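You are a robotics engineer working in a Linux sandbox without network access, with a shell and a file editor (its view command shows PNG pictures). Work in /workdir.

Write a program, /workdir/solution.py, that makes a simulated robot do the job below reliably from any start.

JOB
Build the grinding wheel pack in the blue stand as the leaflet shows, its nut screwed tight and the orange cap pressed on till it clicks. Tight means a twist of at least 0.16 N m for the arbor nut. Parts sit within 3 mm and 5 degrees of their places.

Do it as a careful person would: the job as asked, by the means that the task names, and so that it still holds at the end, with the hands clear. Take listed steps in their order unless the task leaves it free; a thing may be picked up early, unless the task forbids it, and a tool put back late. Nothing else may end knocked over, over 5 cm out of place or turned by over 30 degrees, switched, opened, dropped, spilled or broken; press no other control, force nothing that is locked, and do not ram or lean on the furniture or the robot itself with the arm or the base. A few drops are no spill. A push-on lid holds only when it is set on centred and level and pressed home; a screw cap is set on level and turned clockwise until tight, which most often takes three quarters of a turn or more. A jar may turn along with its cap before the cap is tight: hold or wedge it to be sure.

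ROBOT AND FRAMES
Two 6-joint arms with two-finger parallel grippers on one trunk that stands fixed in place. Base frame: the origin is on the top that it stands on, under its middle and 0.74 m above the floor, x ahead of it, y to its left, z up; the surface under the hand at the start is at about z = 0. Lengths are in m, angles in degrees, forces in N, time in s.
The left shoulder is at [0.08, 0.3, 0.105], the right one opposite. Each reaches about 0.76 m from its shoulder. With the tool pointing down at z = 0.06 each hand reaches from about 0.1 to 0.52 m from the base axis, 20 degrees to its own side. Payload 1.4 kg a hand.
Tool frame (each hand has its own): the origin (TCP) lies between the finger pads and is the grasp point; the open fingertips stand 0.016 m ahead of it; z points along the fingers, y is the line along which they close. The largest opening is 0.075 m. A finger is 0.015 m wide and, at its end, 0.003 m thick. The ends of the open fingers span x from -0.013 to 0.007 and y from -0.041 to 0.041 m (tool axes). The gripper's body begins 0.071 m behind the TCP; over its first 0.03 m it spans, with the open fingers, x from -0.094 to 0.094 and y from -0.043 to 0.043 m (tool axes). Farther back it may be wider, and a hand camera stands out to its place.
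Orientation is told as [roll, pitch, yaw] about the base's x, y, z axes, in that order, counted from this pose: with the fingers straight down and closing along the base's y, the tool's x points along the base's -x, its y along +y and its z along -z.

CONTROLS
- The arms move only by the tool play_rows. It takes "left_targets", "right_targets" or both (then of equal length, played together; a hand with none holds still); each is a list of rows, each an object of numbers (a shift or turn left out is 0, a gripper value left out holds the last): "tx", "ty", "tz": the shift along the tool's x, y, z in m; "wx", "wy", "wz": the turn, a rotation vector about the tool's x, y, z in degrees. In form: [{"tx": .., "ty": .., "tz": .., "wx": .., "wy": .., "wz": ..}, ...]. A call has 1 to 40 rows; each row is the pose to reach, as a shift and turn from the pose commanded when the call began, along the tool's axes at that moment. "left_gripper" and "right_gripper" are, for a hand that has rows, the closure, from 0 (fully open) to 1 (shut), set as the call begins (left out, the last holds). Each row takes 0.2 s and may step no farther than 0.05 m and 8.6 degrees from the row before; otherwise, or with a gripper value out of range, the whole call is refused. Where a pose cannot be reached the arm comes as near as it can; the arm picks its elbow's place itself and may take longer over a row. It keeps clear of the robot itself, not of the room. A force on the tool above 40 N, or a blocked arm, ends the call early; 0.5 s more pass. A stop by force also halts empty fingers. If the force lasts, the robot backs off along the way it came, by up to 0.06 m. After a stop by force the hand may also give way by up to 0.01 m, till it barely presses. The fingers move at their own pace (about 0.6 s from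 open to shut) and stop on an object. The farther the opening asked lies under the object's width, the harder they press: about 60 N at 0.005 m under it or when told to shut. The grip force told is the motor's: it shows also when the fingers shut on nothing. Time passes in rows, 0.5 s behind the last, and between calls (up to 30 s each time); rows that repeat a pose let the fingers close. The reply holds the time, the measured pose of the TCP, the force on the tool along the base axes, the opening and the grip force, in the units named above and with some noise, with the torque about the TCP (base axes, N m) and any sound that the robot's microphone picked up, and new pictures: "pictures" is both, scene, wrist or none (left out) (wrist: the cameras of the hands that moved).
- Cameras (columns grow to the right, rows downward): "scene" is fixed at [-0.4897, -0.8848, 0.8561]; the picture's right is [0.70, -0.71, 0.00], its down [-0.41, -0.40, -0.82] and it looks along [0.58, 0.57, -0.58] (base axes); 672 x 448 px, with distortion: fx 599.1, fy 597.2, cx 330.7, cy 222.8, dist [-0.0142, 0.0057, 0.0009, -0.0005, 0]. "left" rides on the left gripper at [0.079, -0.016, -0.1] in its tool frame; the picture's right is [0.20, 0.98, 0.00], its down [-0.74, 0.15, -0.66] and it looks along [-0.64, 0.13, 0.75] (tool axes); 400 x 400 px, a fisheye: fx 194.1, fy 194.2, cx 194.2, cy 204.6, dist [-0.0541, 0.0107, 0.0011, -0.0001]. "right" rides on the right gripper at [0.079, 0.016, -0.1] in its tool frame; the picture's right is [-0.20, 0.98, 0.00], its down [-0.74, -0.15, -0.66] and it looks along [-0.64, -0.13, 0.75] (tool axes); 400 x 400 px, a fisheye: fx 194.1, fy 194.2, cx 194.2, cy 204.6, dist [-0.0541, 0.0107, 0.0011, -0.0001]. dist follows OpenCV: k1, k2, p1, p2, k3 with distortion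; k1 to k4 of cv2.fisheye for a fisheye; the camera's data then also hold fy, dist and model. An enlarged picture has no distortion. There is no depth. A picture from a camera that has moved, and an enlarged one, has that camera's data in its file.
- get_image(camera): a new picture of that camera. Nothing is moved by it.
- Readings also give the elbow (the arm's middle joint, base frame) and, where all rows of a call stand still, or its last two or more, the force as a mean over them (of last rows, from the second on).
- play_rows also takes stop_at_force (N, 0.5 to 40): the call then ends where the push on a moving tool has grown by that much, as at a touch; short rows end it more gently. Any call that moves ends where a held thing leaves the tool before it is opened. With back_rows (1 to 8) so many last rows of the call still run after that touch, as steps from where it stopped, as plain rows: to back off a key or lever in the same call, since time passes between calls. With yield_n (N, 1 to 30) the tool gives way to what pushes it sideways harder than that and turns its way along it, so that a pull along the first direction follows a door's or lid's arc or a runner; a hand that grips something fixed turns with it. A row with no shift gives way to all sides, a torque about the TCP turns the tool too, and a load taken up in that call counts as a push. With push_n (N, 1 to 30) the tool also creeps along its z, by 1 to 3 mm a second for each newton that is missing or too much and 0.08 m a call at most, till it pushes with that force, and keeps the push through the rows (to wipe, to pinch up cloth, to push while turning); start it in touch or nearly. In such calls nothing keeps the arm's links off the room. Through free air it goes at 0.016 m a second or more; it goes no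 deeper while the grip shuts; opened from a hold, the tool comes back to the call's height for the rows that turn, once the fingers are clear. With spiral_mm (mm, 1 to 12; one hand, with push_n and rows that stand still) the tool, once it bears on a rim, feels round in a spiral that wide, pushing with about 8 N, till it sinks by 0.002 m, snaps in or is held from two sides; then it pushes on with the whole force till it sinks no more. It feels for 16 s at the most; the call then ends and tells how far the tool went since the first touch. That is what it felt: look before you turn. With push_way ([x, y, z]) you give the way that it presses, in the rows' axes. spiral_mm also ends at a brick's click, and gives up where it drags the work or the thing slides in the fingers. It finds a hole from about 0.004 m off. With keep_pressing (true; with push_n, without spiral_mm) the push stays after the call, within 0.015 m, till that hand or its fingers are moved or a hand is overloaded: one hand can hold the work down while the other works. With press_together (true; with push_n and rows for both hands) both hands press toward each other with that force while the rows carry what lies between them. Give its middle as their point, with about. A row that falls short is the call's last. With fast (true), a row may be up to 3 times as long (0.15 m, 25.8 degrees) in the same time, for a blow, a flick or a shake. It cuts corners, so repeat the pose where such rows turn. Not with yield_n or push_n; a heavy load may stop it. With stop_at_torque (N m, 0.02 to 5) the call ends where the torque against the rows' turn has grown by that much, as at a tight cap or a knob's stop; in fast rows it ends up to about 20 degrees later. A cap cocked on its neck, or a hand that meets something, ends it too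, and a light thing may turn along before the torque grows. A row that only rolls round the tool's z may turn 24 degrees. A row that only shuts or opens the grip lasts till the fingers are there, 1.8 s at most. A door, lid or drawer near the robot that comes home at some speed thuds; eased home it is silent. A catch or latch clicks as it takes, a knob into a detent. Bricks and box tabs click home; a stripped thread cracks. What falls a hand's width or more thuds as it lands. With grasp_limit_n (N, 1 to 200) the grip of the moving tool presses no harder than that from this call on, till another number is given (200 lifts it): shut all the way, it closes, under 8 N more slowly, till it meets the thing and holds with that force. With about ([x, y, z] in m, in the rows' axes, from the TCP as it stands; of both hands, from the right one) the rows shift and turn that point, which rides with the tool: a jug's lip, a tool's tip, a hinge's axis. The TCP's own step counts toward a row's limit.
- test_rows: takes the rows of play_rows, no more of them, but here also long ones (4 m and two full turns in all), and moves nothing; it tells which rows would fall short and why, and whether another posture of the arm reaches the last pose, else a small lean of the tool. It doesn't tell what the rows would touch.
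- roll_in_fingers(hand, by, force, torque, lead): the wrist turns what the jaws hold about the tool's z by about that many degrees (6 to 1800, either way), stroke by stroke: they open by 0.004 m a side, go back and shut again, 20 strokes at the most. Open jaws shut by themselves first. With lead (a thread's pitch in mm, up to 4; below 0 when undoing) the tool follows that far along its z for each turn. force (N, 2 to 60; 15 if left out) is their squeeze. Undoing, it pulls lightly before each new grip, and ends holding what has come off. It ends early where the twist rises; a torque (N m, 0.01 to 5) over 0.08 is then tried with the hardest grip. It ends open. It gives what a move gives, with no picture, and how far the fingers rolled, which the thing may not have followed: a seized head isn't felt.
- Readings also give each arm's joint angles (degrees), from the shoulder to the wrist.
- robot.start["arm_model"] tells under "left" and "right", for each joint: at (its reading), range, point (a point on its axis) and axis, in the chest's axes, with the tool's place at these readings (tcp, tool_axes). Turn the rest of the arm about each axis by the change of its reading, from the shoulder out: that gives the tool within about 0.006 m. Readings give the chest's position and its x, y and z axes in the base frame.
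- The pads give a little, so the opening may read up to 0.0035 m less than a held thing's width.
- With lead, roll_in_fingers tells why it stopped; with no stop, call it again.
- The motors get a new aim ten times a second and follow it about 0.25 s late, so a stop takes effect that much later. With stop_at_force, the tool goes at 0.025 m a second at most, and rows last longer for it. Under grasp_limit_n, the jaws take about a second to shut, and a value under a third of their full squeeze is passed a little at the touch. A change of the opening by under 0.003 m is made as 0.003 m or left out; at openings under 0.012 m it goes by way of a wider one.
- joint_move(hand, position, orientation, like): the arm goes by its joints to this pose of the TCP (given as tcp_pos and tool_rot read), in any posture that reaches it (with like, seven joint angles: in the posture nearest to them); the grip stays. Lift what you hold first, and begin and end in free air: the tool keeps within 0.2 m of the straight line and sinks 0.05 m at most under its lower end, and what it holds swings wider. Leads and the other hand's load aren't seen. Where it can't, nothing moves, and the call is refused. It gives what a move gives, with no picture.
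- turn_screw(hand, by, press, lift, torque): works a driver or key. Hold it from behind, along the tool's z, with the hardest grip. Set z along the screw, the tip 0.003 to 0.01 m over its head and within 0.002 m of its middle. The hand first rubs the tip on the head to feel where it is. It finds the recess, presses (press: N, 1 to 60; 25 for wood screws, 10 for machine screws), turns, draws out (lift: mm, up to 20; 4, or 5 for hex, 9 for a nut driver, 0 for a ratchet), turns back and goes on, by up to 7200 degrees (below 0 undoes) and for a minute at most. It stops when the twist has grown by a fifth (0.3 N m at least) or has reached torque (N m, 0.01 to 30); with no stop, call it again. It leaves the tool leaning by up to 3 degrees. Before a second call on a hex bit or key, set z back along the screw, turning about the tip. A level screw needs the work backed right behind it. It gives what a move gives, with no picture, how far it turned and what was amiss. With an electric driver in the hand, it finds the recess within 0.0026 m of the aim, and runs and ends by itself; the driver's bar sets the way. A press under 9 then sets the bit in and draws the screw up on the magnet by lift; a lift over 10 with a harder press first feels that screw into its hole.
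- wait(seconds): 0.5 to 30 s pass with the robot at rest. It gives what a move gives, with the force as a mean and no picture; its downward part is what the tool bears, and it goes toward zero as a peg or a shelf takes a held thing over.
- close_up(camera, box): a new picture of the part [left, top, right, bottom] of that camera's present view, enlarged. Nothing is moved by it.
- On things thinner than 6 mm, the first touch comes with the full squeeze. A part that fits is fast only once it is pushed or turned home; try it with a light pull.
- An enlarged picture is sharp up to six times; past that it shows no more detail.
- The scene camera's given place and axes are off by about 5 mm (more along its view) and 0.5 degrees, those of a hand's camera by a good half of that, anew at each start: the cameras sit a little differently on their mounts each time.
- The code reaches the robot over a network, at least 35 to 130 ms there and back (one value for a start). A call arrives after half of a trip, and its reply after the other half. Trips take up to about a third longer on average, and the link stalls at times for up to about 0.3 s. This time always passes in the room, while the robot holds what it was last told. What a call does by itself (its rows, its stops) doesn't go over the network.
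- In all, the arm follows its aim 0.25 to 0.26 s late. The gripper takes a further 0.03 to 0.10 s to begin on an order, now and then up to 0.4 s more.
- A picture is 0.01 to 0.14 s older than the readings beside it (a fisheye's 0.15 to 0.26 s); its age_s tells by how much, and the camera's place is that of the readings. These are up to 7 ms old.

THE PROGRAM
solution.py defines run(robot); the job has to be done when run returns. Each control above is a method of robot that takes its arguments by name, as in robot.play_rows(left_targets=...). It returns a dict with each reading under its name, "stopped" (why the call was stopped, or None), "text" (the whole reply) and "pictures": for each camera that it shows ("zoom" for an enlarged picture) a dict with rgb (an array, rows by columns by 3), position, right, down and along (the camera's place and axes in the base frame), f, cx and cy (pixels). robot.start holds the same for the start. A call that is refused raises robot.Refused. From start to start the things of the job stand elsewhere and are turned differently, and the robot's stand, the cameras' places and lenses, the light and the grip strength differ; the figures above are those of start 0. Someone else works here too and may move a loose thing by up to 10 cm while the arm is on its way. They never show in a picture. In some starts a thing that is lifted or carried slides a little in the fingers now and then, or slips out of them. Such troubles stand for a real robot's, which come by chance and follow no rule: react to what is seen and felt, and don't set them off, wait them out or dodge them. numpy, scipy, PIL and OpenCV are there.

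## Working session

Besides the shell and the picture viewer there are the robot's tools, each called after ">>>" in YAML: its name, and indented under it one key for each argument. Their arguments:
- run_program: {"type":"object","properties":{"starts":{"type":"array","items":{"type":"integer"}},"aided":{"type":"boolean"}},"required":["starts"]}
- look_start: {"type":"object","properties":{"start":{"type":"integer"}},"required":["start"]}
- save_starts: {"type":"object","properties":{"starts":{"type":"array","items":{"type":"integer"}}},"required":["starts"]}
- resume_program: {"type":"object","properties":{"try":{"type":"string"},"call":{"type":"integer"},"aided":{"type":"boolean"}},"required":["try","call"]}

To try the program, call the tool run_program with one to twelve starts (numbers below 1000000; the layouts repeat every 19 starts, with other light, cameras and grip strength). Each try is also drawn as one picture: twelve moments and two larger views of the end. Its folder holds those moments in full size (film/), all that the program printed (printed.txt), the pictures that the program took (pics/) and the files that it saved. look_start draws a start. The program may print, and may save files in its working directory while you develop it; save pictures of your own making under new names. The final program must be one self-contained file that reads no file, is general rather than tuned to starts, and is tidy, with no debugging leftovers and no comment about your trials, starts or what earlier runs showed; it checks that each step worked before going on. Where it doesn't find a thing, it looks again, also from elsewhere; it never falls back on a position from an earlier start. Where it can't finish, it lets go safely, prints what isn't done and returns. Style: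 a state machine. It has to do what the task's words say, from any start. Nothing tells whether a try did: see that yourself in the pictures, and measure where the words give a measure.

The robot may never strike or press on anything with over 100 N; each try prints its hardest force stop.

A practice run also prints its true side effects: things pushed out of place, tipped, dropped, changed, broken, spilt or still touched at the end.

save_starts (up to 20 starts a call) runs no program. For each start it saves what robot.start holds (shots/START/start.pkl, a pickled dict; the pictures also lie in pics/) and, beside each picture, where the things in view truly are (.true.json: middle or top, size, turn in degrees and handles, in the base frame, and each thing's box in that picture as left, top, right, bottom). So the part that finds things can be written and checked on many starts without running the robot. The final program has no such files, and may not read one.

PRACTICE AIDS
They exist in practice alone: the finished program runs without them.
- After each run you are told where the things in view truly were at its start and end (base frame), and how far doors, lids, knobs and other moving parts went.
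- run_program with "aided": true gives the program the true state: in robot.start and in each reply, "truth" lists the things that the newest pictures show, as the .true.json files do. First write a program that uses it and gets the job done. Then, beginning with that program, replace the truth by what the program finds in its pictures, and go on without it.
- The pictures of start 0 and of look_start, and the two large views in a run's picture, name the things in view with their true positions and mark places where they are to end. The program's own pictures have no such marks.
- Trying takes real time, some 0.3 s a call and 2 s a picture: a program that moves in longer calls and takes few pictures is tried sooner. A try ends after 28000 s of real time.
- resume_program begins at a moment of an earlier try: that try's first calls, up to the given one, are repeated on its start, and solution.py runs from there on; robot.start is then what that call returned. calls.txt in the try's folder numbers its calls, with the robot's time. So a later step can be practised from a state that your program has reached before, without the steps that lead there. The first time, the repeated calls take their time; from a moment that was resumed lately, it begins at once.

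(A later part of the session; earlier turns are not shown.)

```bash
cd /workdir/dev; cat arm.py room.py
```

```text
# ---------------------------------------------------------------- one arm

class Setback(Exception):
    """A step did not go as it should."""


FULL_GAP = 0.075
STIFFNESS = np.array([80.0, 80.0, 80.0, 10.0, 10.0, 10.0])
DRAG = np.radians([[-0.6, -0.75, -1.35, -1.25, -1.0, -0.85], [0.6, 0.85, 1.0, 1.25, 1.0, 0.85]])
# An arm's errors: the joints' offsets, their give under weight, their backlash, and the camera's seat.
ERROR_MEAN = np.concatenate([np.zeros(6), np.radians([0, .04, .14, 0, .15, 0, .15, .07, .05, .07, .11, .11]), np.zeros(6)])
ERROR_SPREAD = np.concatenate([np.radians([1.5, .8, .8, 2, 2, 3.5, .001, .03, .05, .1, .15, .001] + [.05] * 6),
                               [.004] * 3, [.006] * 3])


def bend(errors, q):
    return errors[:6] + errors[6:12] * own_weight(q)


def true_joints(errors, reading, command):
    return reading + bend(errors, reading) + errors[12:18] * np.clip((reading - command) / DRAG[1], -1, 1)


class Arm:
    """Moves one arm by its true joint angles, leading each joint by as much as its friction holds it back."""

    def __init__(self, robot, side):
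        self.robot, self.side = robot, side
        self.lens = View(robot.start['pictures'][side])
        self.told_mount = inverse(read_pose(robot.start, side)) @ self.lens.told
        self.errors, self.drag = ERROR_MEAN.copy(), DRAG.copy()
        self.part = self.hold = None
        self._read(robot.start)
        self.command = self.reading

    def _read(self, reply):
        self.reply = reply
        self.reading = ik(self.side, read_pose(reply, self.side))
        self.gap = reply[self.side + '_finger_gap']

    @property
    def q(self):
        return true_joints(self.errors, self.reading, self.command)

    @property
    def tool(self):
        return fk(self.side, self.q)

    @property
    def load(self):
        return self.tool @ self.hold

    @property
    def mount(self):
        return nudge(self.told_mount, self.errors[18:])

    @property
    def lead(self):
        return self.command + bend(self.errors, self.reading) - self.q

    def bearing(self, point):
        return float(np.arctan2(*(point - BASES[self.side])[1::-1]))

    def carrying(self, target, turn=0.0):
        """The tool's pose that puts the held part at `target`, the hand turned by `turn` from straight outward."""
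        axis = self.hold[:3, 2]
        axes = tool_axes(self.bearing(target[:3, 3]) + turn, np.arctan2(-axis[0], -axis[2]))
        axes = swing(axes @ axis, target[:3, 2]) @ axes
        return pose(axes, target[:3, 3] - axes @ self.hold[:3, 3])

    def anchor(self):
        """Command the pose that the arm is in, so that the command is known again."""
        tool, self.command = fk(self.side, self.reading), self.reading
        self._read(self.robot.joint_move(hand=self.side, position=tool[:3, 3].tolist(), orientation=euler(tool),
                                         like=self.reply[self.side + '_joint angles']))

    def play(self, commands, gap=None, **options):
        steps = []
        for before, after in zip([self.command, *commands], commands):
            steps += joint_line(self.side, before, after, 0.04, np.radians(7))
        if gap is not None:
            options[self.side + '_gripper'] = float(np.clip(1 - gap / FULL_GAP, 0, 1))
        for first in range(0, len(steps), 40):
            origin = inverse(fk(self.side, self.command))
            moves = [origin @ fk(self.side, q) for q in steps[first:first + 40]]
            rows = [dict(zip(('tx', 'ty', 'tz', 'wx', 'wy', 'wz'),
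                             [*move[:3, 3].tolist(), *np.degrees(rotvec(move[:3, :3])).tolist()])) for move in moves]
            reply = self.robot.play_rows(**{self.side + '_targets': rows}, **options)
            self._read(reply)
            self.command = steps[first + len(rows) - 1]
            if reply['stopped'] or 'out of reach' in reply['text']:
                self.anchor()
                raise Setback(reply['stopped'] or 'a pose was out of reach')

    def follow(self, path, gap=None, rest=1, free=True, push=0.0, **options):
        """Go through these joint angles, a row each, pushing down with `push` newtons."""
        lead, commands = self.lead, []
        for before, q in zip([self.q, *path], path):
            lead = np.clip(lead + 10 * (q - before), *self.drag)
            commands.append(q + lead - bend(self.errors, q) - push * jacobian(self.side, q)[2] / STIFFNESS)
        self.play(commands + commands[-1:] * rest, gap, **options)
        if free:
            self.drag += 0.6 * (self.drag == lead) * np.clip(path[-1] - self.q, -0.02, 0.02)

    def glide(self, tool, step=0.008, **options):
        self.follow(straight(self.side, self.tool, tool, step), **options)

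    def settle(self, tool, within=0.0007, **options):
        for _ in range(6):
            miss = difference(tool, self.tool)
            if np.linalg.norm(miss[:3]) < within and np.linalg.norm(miss[3:]) < 0.012:
                break
            self.glide(tool, rest=2, **options)

    def grip(self, gap, force=200):
        self.play([self.command] * 5, gap, grasp_limit_n=force)

    def _view(self, picture):
        view = View(picture)
        view.frame = self.tool @ self.mount
        view.covers = [(fingers(self.gap, 1.0), inverse(self.mount))]
        return view

    def picture(self):
        return self._view(self.robot.get_image(camera=self.side)['pictures'][self.side])

    def zoom(self, points):
        """An enlarged picture of these points of the room."""
        box = self.lens.zoom_box(apply(inverse(self.tool @ self.mount), points))
        return self._view(self.robot.close_up(camera=self.side, box=box)['pictures']['zoom'])


def joint_line(side, start, end, shift, turn):
    halves = np.array([difference(fk(side, (start + end) / 2), fk(side, q)) for q in (start, end)])
    count = 2 * max(np.linalg.norm(halves[:, :3], axis=1).max() / shift, np.linalg.norm(halves[:, 3:], axis=1).max() / turn)
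    return list(np.linspace(start, end, int(count) + 2)[1:])


def reach(side, tool):
    q = ik(side, tool)
    if margin(q) < 0.02:
        raise Setback('a pose is out of reach')
    return q


def straight(side, start, end, step):
    change = difference(end, start)
    count = int(max(np.linalg.norm(change[:3]) / step, np.linalg.norm(change[3:]) / 0.07)) + 1
    return [reach(side, nudge(start, change * k / count)) for k in range(1, count + 1)]


def spread(shift, turn):
    return np.diag(np.concatenate([np.broadcast_to(shift, 3), np.broadcast_to(turn, 3)]) ** 2)


def locate(view, solids, guess, doubt, widths=(20, 12, 8, 5, 3, 1.5, 1)):
    """Fit solids whose pose in the room is about `guess`; `doubt` is its covariance along the room's axes."""
    axes = np.kron(np.eye(2), view.frame[:3, :3])
    fit = fit_edges(view, solids, inverse(view.frame) @ guess, axes.T @ doubt @ axes, widths)
    return Fit(view.frame @ fit.placed, axes @ fit.information @ axes.T, fit.match)


class Calibration:
    """Finds the arms' errors and the stand's place from what the hand cameras see of the stand and the fingers."""

    def __init__(self, arms, stand):
        self.arms, self.stand = arms, stand
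        self.sightings = []

    def _note(self, arm, view, fit, floor, of_stand):
        axes = np.kron(np.eye(2), view.frame[:3, :3])
        doubt = np.linalg.inv(axes.T @ fit.information @ axes + np.eye(6)) * 9 + floor
        self.sightings.append((arm, arm.reading, arm.command, inverse(view.frame) @ fit.placed,
                               np.linalg.inv(np.linalg.cholesky(doubt)), of_stand))
        self._solve()

    def see_fingers(self, arm):
        view = arm.zoom(apply(arm.tool, box_corners([-0.004, -0.046, 0.0], [0.012, 0.046, 0.022])))
        view.covers = []
        fit = locate(view, fingers(arm.gap), arm.tool, spread(0.004, 0.002))
        if fit.match > 0.5:
            self._note(arm, view, fit, spread(0.0002, 0.02), False)
        return fit.match > 0.5

    def see_stand(self, arm):
        view = arm.zoom(apply(self.stand, STAND_CORNERS))
        fit = locate(view, STAND, self.stand, spread(0.02, 0.06), (25, 20, 12, 6, 3, 1.5, 1))
        if fit.match > 0.55:
            self._note(arm, view, fit, spread(0.0007, 0.002), True)
        return fit.match > 0.55

    def _solve(self):
        def unpack(x):
            errors = {arm: ERROR_MEAN + ERROR_SPREAD * share for arm, share in zip(self.arms, np.split(x[3:], 2))}
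            return errors, nudge(self.stand, 0.1 * np.array([x[0], x[1], 0, 0, 0, x[2]]))

        def misfit(x):
            errors, stand = unpack(x)
            rows = [x]
            for arm, reading, command, seen, weight, of_stand in self.sightings:
                expected = inverse(nudge(arm.told_mount, errors[arm][18:]))
                if of_stand:
                    expected = expected @ inverse(fk(arm.side, true_joints(errors[arm], reading, command))) @ stand
                rows.append(weight @ difference(seen, expected))
            return np.concatenate(rows)

        first = np.concatenate([np.zeros(3)] + [(arm.errors - ERROR_MEAN) / ERROR_SPREAD for arm in self.arms])
        errors, self.stand = unpack(least_squares(misfit, first, max_nfev=3).x)
        for arm in self.arms:
            arm.errors = errors[arm]


# ---------------------------------------------------------------- keeping clear of things

Block = collections.namedtuple('Block', 'placed half is_round')


def cuboid(placed, low, high):
    low, high = np.array(low), np.array(high)
    return Block(placed @ pose(position=(low + high) / 2), (high - low) / 2, False)


def column(placed, radius, low, high):
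    return cuboid(placed, [-radius, -radius, low], [radius, radius, high])._replace(is_round=True)


def raised(placed, height):
    return pose(position=UP * height) @ placed


def ball_row(start, end, radius, count):
    return np.column_stack([np.linspace(start, end, count), np.full(count, radius)])


def hand_balls(gap):
    """Balls (x, y, z, radius) that cover the hand, the more loosely the farther they are from the fingertips."""
    balls = [ball_row([88, 0, -105], [15, 0, -120], 18, 4), ball_row([85, -16, -104], [85, 16, -104], 20, 2),
             ball_row([-44, 0, -125], [-44, 0, -170], 44, 2)]
    balls += [ball_row([-84, y, z], [0, y, z], 14, 5) for y in (-33, -11, 11, 33) for z in (-83, -100)]
    for z, thick, radius in ((16, 3, 0), (12, 3.5, 0.5), (6, 4.5, 1.5), (-2, 6, 3), (-12, 8, 4), (-25, 13, 5), (-40, 19, 5), (-58, 26, 5)):
        for y in np.outer([1, -1], 500 * gap + np.array([radius, thick])).ravel():
            balls.append(ball_row([7, y, z], [z - 20, y, z], radius, min(6, 2 + (16 - z) // 4)))
    return np.concatenate(balls) / 1000


def load_balls(part, hold):
    if part is ARBOR:
        balls = ball_row(UP * 0.018, UP * 0.14, 0.02, 7)
    else:
        rim = level(np.arange(8) * np.pi / 4) * (part.radius - part.height / 3) + UP * part.height / 2
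        balls = np.column_stack([rim, np.full(8, part.height / 2)])
    return move_balls(hold, balls)


def move_balls(placed, balls):
    return np.column_stack([apply(placed, balls[:, :3]), balls[:, 3]])


def arm_balls(side, q, hand):
    frames = chain(side, q)
    elbow, wrist = apply(frames[2], JOINT_POINTS[2:4])
    return np.concatenate([move_balls(frames[-1] @ TOOL_AT_ZERO, hand), ball_row(elbow, wrist, 0.06, 4)])


ROBOT_BODY = [cuboid(np.eye(4), [-1, -2, -1], [2, 2, 0]), column(np.eye(4), 0.06, 0, 0.12),
              column(pose(position=[-0.02, 0, 0]), 0.05, 0, 0.8)]
ROBOT_BODY += [column(pose(position=base), 0.055, 0, 0.15) for base in BASES.values()]


class Space:
    """The free space of one arm among these blocks."""

    def __init__(self, side, blocks, hand):
        self.side, self.hand = side, hand
        self.into = np.array([inverse(block.placed)[:3] for block in blocks])
        self.half = np.array([block.half for block in blocks])[:, :, None]
        self.is_round = np.array([block.is_round for block in blocks])

    def clearance(self, q):
        if margin(q) < 0.05:
            return -1.0
        balls = arm_balls(self.side, q, self.hand)
        local = np.abs(self.into[:, :, :3] @ balls[:, :3].T + self.into[:, :, 3:])
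        local[self.is_round, 0] = np.hypot(local[self.is_round, 0], local[self.is_round, 1])
        local[self.is_round, 1] = 0.0
        beyond = local - self.half
        outside = np.maximum(beyond, 0)
        distance = np.sqrt((outside * outside).sum(1)) + np.minimum(beyond.max(1), 0)
        return float((distance.min(0) - balls[:, 3]).min())

    def room_at(self, tool):
        return self.clearance(ik(self.side, tool))

    def _ways_out(self, q):
        tool = fk(self.side, q)
        poses = [raised(tool, lift) for lift in (0.03, 0.08, 0.14)]
        poses.append(pose(tool_axes(q[0], 0.55), [*tool[:2, 3], 0.23]))
        poses += [pose(tool_axes(q[0], 0.5), BASES[self.side] + level(q[0]) * out + UP * height)
                  for out, height in ((0.22, 0.14), (0.25, 0.25), (0.35, 0.26))]
        return [q] + [way for way in (ik(self.side, tool) for tool in poses) if self.clearance(way) > 0.01]

    def route(self, start, goal):
        """Joint angles that lead from start to goal, by the shortest of some ways round that is free."""
        ends = [(fk(self.side, q)[:3, 3], self.clearance(q) - 0.002) for q in (start, goal)]

        @functools.cache
        def free(first, last):
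            for q in joint_line(self.side, np.array(first), np.array(last), 0.012, 0.1):
                tcp = fk(self.side, q)[:3, 3]
                if self.clearance(q) < min(0.015, *(room + 0.1 * np.linalg.norm(tcp - end) for end, room in ends)):
                    return False
            return True

        def length(way):
            return np.linalg.norm(np.diff(way, axis=0) * [1, 1, 1, 0.5, 0.3, 0.2], axis=1).sum()

        pairs = list(itertools.product(self._ways_out(start), self._ways_out(goal)))
        ways = sorted(([start, out, into, goal] for out, into in pairs), key=length)
        ways += sorted(([start, out, over, into, goal] for over in self._ways_out((start + goal) / 2)[1:]
                        for out, into in pairs), key=length)
        for way in ways:
            legs = [(a, b) for a, b in zip(way, way[1:]) if a is not b]
            if all(free(tuple(a), tuple(b)) for a, b in legs):
                return [q for a, b in legs for q in joint_line(self.side, a, b, 0.03, 0.09)]
        raise Setback('there is no free way')


def grasp_pose(part, heading, lean, lift=0.0):
    """The tool's pose in the frame of a part that it holds with the fingers' lowest corner just short of the axis."""
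    axes = tool_axes(heading, lean)
    corner = axes @ [0.007, 0.0, 0.016]
    return pose(axes, UP * (part.pinch + lift) - level(heading) * np.interp(lean, [0, 0.7], [0.005, 0.001]) - corner)


def board_blocks(placed, has_holder):
    blocks = [cuboid(placed, [-0.0875, -0.13, -0.01], [0.0875, 0.13, 0.008])]
    blocks += [column(placed @ pose(position=peg), 0.01, -0.01, 0.005) for peg in PEGS]
    return blocks + [cuboid(placed, [0.013, -0.115, 0], [0.073, -0.055, 0.029])] * has_holder


def leaflet_blocks(placed):
    """`placed` is the middle of the leaflet's front foot."""
    return [cuboid(placed, [0, -0.21, -0.01], [0.19, 0.21, 0.015]),
            cuboid(placed @ pose(rot([0, np.arctan(0.5), 0])), [0, -0.21, 0], [0.03, 0.21, 0.3])]


def part_blocks(part, placed):
    if part is ARBOR:
        return [column(placed, part.radius, 0, 0.04), column(placed, SHAFT_RADIUS, 0, part.height)]
    return [column(placed, part.radius, 0, part.height)]


def stand_blocks(placed, mounted):
    blocks = [cuboid(placed, [-0.07, -0.07, 0], [0.07, 0.07, 0.02]), column(placed, 0.03, 0, SOCKET_TOP)]
    return blocks + [block for part in mounted for block in part_blocks(part, raised(placed, part.seat))]
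```

```bash
cd /workdir/dev; cat job.py debug.py shim.py
```

```text
# ---------------------------------------------------------------- the job

State = enum.Enum('State', 'SURVEY PICK PASS_ON ALIGN INSERT SLIDE SCREW PRESS CHECK RECOVER FINISH')
Grasp = collections.namedtuple('Grasp', 'arm heading lean lift mounts')
HOVER = 0.012


class Job:
    def __init__(self, robot):
        self.robot = robot
        self.arms = [Arm(robot, side) for side in BASES]
        self.arm = self.arms[1]
        self.stand, self.furniture, self.lying, self.mounted = None, [], {}, []

    @property
    def part(self):
        return PACK[len(self.mounted)]

    def space(self, arm, gap=None, without=None):
        blocks = ROBOT_BODY + self.furniture + (stand_blocks(self.stand, self.mounted) if self.stand is not None else [])
        blocks += [block for part, placed in self.lying.items() if part is not without for block in part_blocks(part, placed)]
        other = self.arms[arm is self.arms[0]]
        blocks.append(cuboid(other.tool, [-0.1, -0.05, -0.22], [0.1, 0.05, 0.016]))
        blocks.append(cuboid(chain(other.side, other.q)[2], [-0.03, -0.06, 0.32], [0.31, 0.06, 0.47]))
        hand = hand_balls(arm.gap if gap is None else gap)
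        if arm.part:
            hand = np.concatenate([hand, load_balls(arm.part, arm.hold)])
        return Space(arm.side, blocks, hand)

    def travel(self, arm, tool, gap=None):
        arm.follow(self.space(arm, gap).route(arm.q, reach(arm.side, tool)), gap, rest=2)

    def park(self, arm):
        heading = np.sign(BASES[arm.side][1]) * 0.35
        self.travel(arm, pose(tool_axes(heading, 0.5), BASES[arm.side] + level(heading) * 0.23 + UP * 0.25))

    def entry(self, part):
        return raised(self.stand, (SOCKET_TOP if part is ARBOR else ARBOR_TIP) + HOVER)

    def leans(self, arm, part):
        """The leans with which this arm can bring the part over the stand."""
        space, above = self.space(arm, 2 * part.radius), raised(self.entry(part), 0.008)
        most = 26 if part in (NUT, CAP) else 42
        return [lean for lean in range(10, most + 1, 2)
                if space.room_at(unspun(above) @ grasp_pose(part, arm.bearing(above[:3, 3]), np.radians(lean))) > 0]

    def plan_grasp(self, part, placed, arms):
        liked = {NUT: 10, CAP: 10, PACK[1]: 38, PACK[2]: 36}.get(part, 30)
        options = []
        for arm in arms:
            space, mounting = self.space(arm, open_gap(part), part), self.leans(arm, part)
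            for lean, turn, lift in itertools.product({*range(-18, 43, 6), *mounting[:1]}, range(-110, 111, 10), (0, 0.002)):
                cost = abs(lean - liked) + 0.25 * abs(turn) + 5000 * lift + 60 * (lean not in mounting)
                cost += 40 * np.linalg.norm(placed[:3, 3] - BASES[arm.side])
                heading = arm.bearing(placed[:3, 3]) + np.radians(turn)
                options.append((cost, space, Grasp(arm, heading, np.radians(lean), lift, lean in mounting)))
        least, best = np.inf, None
        for cost, space, grasp in sorted(options, key=lambda option: option[0]):
            if cost >= least:
                break
            tool = placed @ grasp_pose(part, *grasp[1:4])
            if min(space.room_at(tool) + 0.002, space.room_at(approach(part, placed, tool)) - 0.005) > 0:
                room = min(space.room_at(pose(position=0.004 * placed[:3, :3] @ way) @ tool) for way in level(np.arange(4) * np.pi / 2))
                cost += min(80, 15000 * max(0.0, 0.0005 - room))
                if cost < least:
                    least, best = cost, grasp
        if best is None:
            raise Setback(f'no hand can get at the {part.name}')
        return best

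    def look_at(self, arm, part, guess, doubt):
        view = arm.zoom(apply(guess, part.outline(0.006 + 2 * np.sqrt(doubt[0, 0]))))
        fit = locate(view, part.solids, guess, doubt)
        if fit.match < 0.4:
            raise Setback(f'the {part.name} is not where it was expected')
        return unspun(fit.placed)

    def look_at_load(self):
        arm = self.arm
        arm.hold = inverse(arm.tool) @ self.look_at(arm, arm.part, arm.load, spread(0.003, 0.08))

    def pack_solids(self):
        return STAND + [solid for part in self.mounted for solid in part.lifted(part.seat)]

    def look_at_stand(self):
        view = self.arm.zoom(apply(self.stand, STAND_CORNERS))
        fit = locate(view, self.pack_solids(), self.stand, spread(0.005, [0.005, 0.005, 0.03]), (12, 6, 3, 1.5, 1))
        if fit.match < 0.4:
            raise Setback('the stand is not where it was')
        return fit.placed

    def pick(self):
        part = self.part
        grasp = self.plan_grasp(part, self.lying[part], self.arms)
        if grasp.arm is not self.arm:
            self.park(self.arm)
        arm = self.arm = grasp.arm
        placed = self.lying[part]
        self.travel(arm, approach(part, placed, placed @ grasp_pose(part, *grasp[1:4])), open_gap(part))
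        placed = self.lying[part] = self.look_at(arm, part, placed, spread(0.005, 0.01 if part is ARBOR else 0.3))
        grasp = self.plan_grasp(part, placed, [arm])
        tool = placed @ grasp_pose(part, *grasp[1:4])
        self.travel(arm, approach(part, placed, tool))
        arm.glide(pose(position=0.004 * placed[:3, 2]) @ tool, rest=2)
        placed = self.lying[part] = self.look_at(arm, part, placed, spread(0.003, 0.01 if part is ARBOR else 0.05))
        tool = placed @ grasp_pose(part, *grasp[1:4])
        arm.settle(tool, 0.001, free=False)
        arm.grip(0.0)
        if not -0.005 < arm.gap - grip_width(part) < 0.002:
            raise Setback(f'the fingers missed the {part.name}')
        arm.part, arm.hold = part, inverse(arm.tool) @ self.lying.pop(part)
        arm.glide(raised(tool, 0.045 if part is ARBOR else 0.025), free=False)
        self.look_at_load()
        return State.ALIGN if grasp.mounts else State.PASS_ON

    def align(self):
        arm, part = self.arm, self.part
        self.travel(arm, arm.carrying(raised(self.entry(part), 0.006)))
        arm.settle(arm.carrying(self.entry(part)), 0.002)
        self.axis = self.look_at_stand()
        self.look_at_load()
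        return {ARBOR: State.INSERT, NUT: State.SCREW, CAP: State.PRESS}.get(part, State.SLIDE)

    def on_axis(self, height, turn=0.0):
        return self.arm.carrying(self.axis @ pose(position=UP * height), turn)

    @property
    def load_height(self):
        return (inverse(self.axis) @ self.arm.load)[2, 3]

    def let_go(self):
        arm = self.arm
        arm.grip(open_gap(arm.part))
        arm.part = None

    def insert(self):
        arm = self.arm
        arm.settle(self.on_axis(SOCKET_TOP + 0.004))
        arm.glide(self.on_axis(ARBOR.seat - 0.004), 0.002, rest=3, free=False)
        self.let_go()
        return State.CHECK

    def slide(self):
        arm, part = self.arm, self.part
        arm.settle(self.on_axis(ARBOR_TIP + 0.004), 0.001)
        arm.glide(self.on_axis(ARBOR_TIP - 0.016), 0.003, rest=2, free=False)
        if self.load_height > ARBOR_TIP - 0.009:
            arm.glide(self.on_axis(ARBOR_TIP + HOVER))
            return State.ALIGN
        lowest = ARBOR_TIP + 0.012 - (0.071 + arm.hold[2, 3]) / -arm.hold[2, 2]
        arm.glide(self.on_axis(max(part.seat + 0.001, lowest)), 0.004, rest=2, free=False)
        self.let_go()
        return State.CHECK

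    def check(self):
        arm, part = self.arm, self.part
        arm.glide(self.on_axis(ARBOR_TIP + 0.018 - part.pinch), 0.012, rest=2)
        self.mounted.append(part)
        return State.PICK if len(self.mounted) < len(PACK) else State.FINISH


def grip_width(part):
    return 2 * (SHAFT_RADIUS if part is ARBOR else part.radius)


def open_gap(part):
    return min(FULL_GAP, grip_width(part) + (0.03 if part is ARBOR else 0.014))


def approach(part, placed, tool):
    return pose(position=placed[:3, 2] * (part.height - part.pinch + 0.025)) @ tool


def run(robot):
    job, state = Job(robot), State.SURVEY
    while state is not State.FINISH:
        state = getattr(job, state.name.lower())()


# ===== DEBUG LAYER =====
import pickle, time, traceback, functools as _ft
np.set_printoptions(precision=1, suppress=True, linewidth=200)
_U=np.array([1e3]*3+[57.3]*3); _LOG=open('log.txt','w'); _IMS=[]; _FITS=[]; _G={'n':0,'truth':{},'t':0}
def _p(*a): print('[%d %.0fs]'%(_G['n'],_G['t']),*a,file=_LOG,flush=True)
class _Robot:
    def __init__(s,r): s.r=r; s.start=r.start; s.Refused=r.Refused; s._see(r.start)
    def _see(s,o):
        if o.get('truth'):
            names={t['name'] for t in o['truth']}
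            for n in names:
                new=[t for t in o['truth'] if t['name']==n]
                _G['truth'][n]=new+[t for t in _G['truth'].get(n,[]) if all(t['centre']!=u['centre'] for u in new)][:(2 if n=='red spacer' else 1)-len(new)]
    def __getattr__(s,name):
        def call(**k):
            o=getattr(s.r,name)(**k); _G['n']+=1; _G['t']=o.get('time_s',_G['t']); s._see(o)
            extra=[l for l in o['text'].split('\n') if l and not l.startswith(('left_','right_','chest','time_s','truth')) and 'joints allow' not in l and 'icture' not in l]
            if extra and name not in ('close_up','get_image'): _p('   TEXT',name,extra)
            return o
        return call
def _draw(view,solids,placed,label):
    img=(255*(view.rgb/255)**.7).astype('uint8')
    try:
        _,at,n,_,o=contour(view,solids,placed,7)
        for a,oo in zip(at,o): cv2.circle(img,tuple(int(v*16) for v in a),12,(255,0,255) if oo else (0,255,255),-1,cv2.LINE_AA,4)
    except Exception: pass
    img=cv2.resize(img,(400,400)); cv2.putText(img,label,(4,18),0,.55,(0,0,0),3); cv2.putText(img,label,(4,18),0,.55,(255,255,0),1)
    return img
_TN={'arbor':'grinding arbor','orange cap':'thread cap','first red spacer':'red spacer','second red spacer':'red spacer'}
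_locate=locate
def locate(view,solids,guess,doubt,*a,**k):
    f=_locate(view,solids,guess,doubt,*a,**k)
    part=[p for p in PACK if p.solids is solids]; name=part[0].name if part else 'stand' if solids[0] is STAND[0] else 'other'
    s=''
    if part and _G['truth'].get(_TN.get(name,name)):
        c=apply(f.placed,UP*part[0].height/2); t=min(_G['truth'][_TN.get(name,name)],key=lambda t:np.linalg.norm(t['centre']-c))
        s='| vs truth %s tilt %s'%((c-t['centre'])*1000,t['tilt'])
    _p('  fit#%d'%len(_IMS),name,'m %.2f'%f.match,'at',f.placed[:3,3]*1000,'tilt %.1f'%np.degrees(np.arccos(np.clip(f.placed[2,2],-1,1))),'moved',difference(f.placed,guess)*_U,s)
    _IMS.append(cv2.imencode('.jpg',_draw(view,solids,inverse(view.frame)@f.placed,'%d %s %.2f'%(len(_IMS),name,f.match))[...,::-1],[1,88])[1])
    _FITS.append(dict(name=name,n=getattr(view,'_n',0),frame=view.frame,guess=guess,doubt=doubt,fit=tuple(f),a=a))
    return f
_vi=View.__init__
def _vinit(s,p): _vi(s,p); s._n=_G['n']
View.__init__=_vinit
_follow=Arm.follow
def _fol(s,path,gap=None,**k):
    _follow(s,path,gap,**k); r=s.reply
    _p('    move',s.side[0],len(path),'miss',difference(s.tool,fk(s.side,path[-1]))*_U,'lead',np.degrees(s.lead),'F',np.array(r.get(s.side+'_mean force',r[s.side+'_ft_force'])),'T',r[s.side+'_wrist_torque'],'z %.1f'%(s.tool[2,3]*1000))
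Arm.follow=_fol
_grip=Arm.grip
def _gr(s,*a,**k): _grip(s,*a,**k); _p('    grip',a,'gap %.1f'%(s.gap*1000),s.reply[s.side+'_gripper_force'])
Arm.grip=_gr
def _wrap(name):
    f=getattr(Job,name)
    def g(s,*a,**k):
        _G['job']=s; _p('==',name,s.part.name if len(s.mounted)<len(PACK) else '')
        try: return f(s,*a,**k)
        except Setback as e: _p('!! SETBACK',e); print('setback',_G['n'],name,s.part.name if len(s.mounted)<len(PACK) else '',':',e); raise
    setattr(Job,name,g)
for _s in State:
    if hasattr(Job,_s.name.lower()): _wrap(_s.name.lower())
_pg=Job.plan_grasp
def _plan(s,*a,**k):
    g=_pg(s,*a,**k)
    if g: _p('  grasp',g.arm.side,'turn %.0f lean %.0f lift %s'%(np.degrees(g.heading-g.arm.bearing(a[1][:3,3])),np.degrees(g.lean),g.lift),g.mounts)
    return g
Job.plan_grasp=_plan
_run=run
def run(robot):
    t=time.process_time()
    try: _run(_Robot(robot))
    except Exception: print(traceback.format_exc()[-700:])
    finally:
        pickle.dump((_IMS,_FITS),open('fits.pkl','wb')); print('calls',_G['n'],'cpu %.0f'%(time.process_time()-t))

def _survey(s):
    for arm in s.arms:
        arm.glide(pose(tool_axes(0,.35),arm.tool[:3,3]+UP*.11),.02,rest=2,free=False); arm.anchor()
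    for arm in s.arms: s.park(arm); arm.picture()
    s.robot.get_image(camera='scene')
    T=_G['truth']; P=lambda t:pose(rot(UP*np.radians(t['yaw']+90)),[*t['centre'][:2],0])
    s.furniture=leaflet_blocks(P(T['leaflet'][0])@pose(position=[-.096,0,0]))+board_blocks(P(T['wheel board'][0]),False)+board_blocks(P(T['spacer board'][0]),True)
    C=Calibration(s.arms,P(T['arbor stand'][0]))
    for arm in s.arms:
        C.see_fingers(arm)
        b=arm.bearing(C.stand[:3,3]); r=np.linalg.norm(C.stand[:3,3]-BASES[arm.side])
        for db,out,z,turn,lean in ((.25,.22,.21,-.5,.4),(-.2,.25,.21,.5,.35),(0,.2,.2,0,.22),(0,r-.06,.22,0,.75),(0,r-.01,.2,0,.7 if r>.48 else .5)):
            t=pose(tool_axes(b+turn,lean),BASES[arm.side]+level(b+db)*out+UP*z)
            if s.space(arm).room_at(t)>.005: s.travel(arm,t); C.see_stand(arm)
        C.see_fingers(arm); arm.picture(); s.park(arm)
    s.stand=C.stand
    for arm in s.arms: _p(arm.side,np.degrees(arm.errors[:6]),arm.errors[18:]*_U)
    _p('stand vs truth',difference(C.stand,P(T['arbor stand'][0]))*_U)
    for part in PACK:
        t=T[_TN.get(part.name,part.name)][-1 if 'second' in part.name else 0]
        s.lying[part]=pose(position=np.array(t['centre'])-UP*part.height/2)
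    return State.PICK
Job.survey=_survey
```

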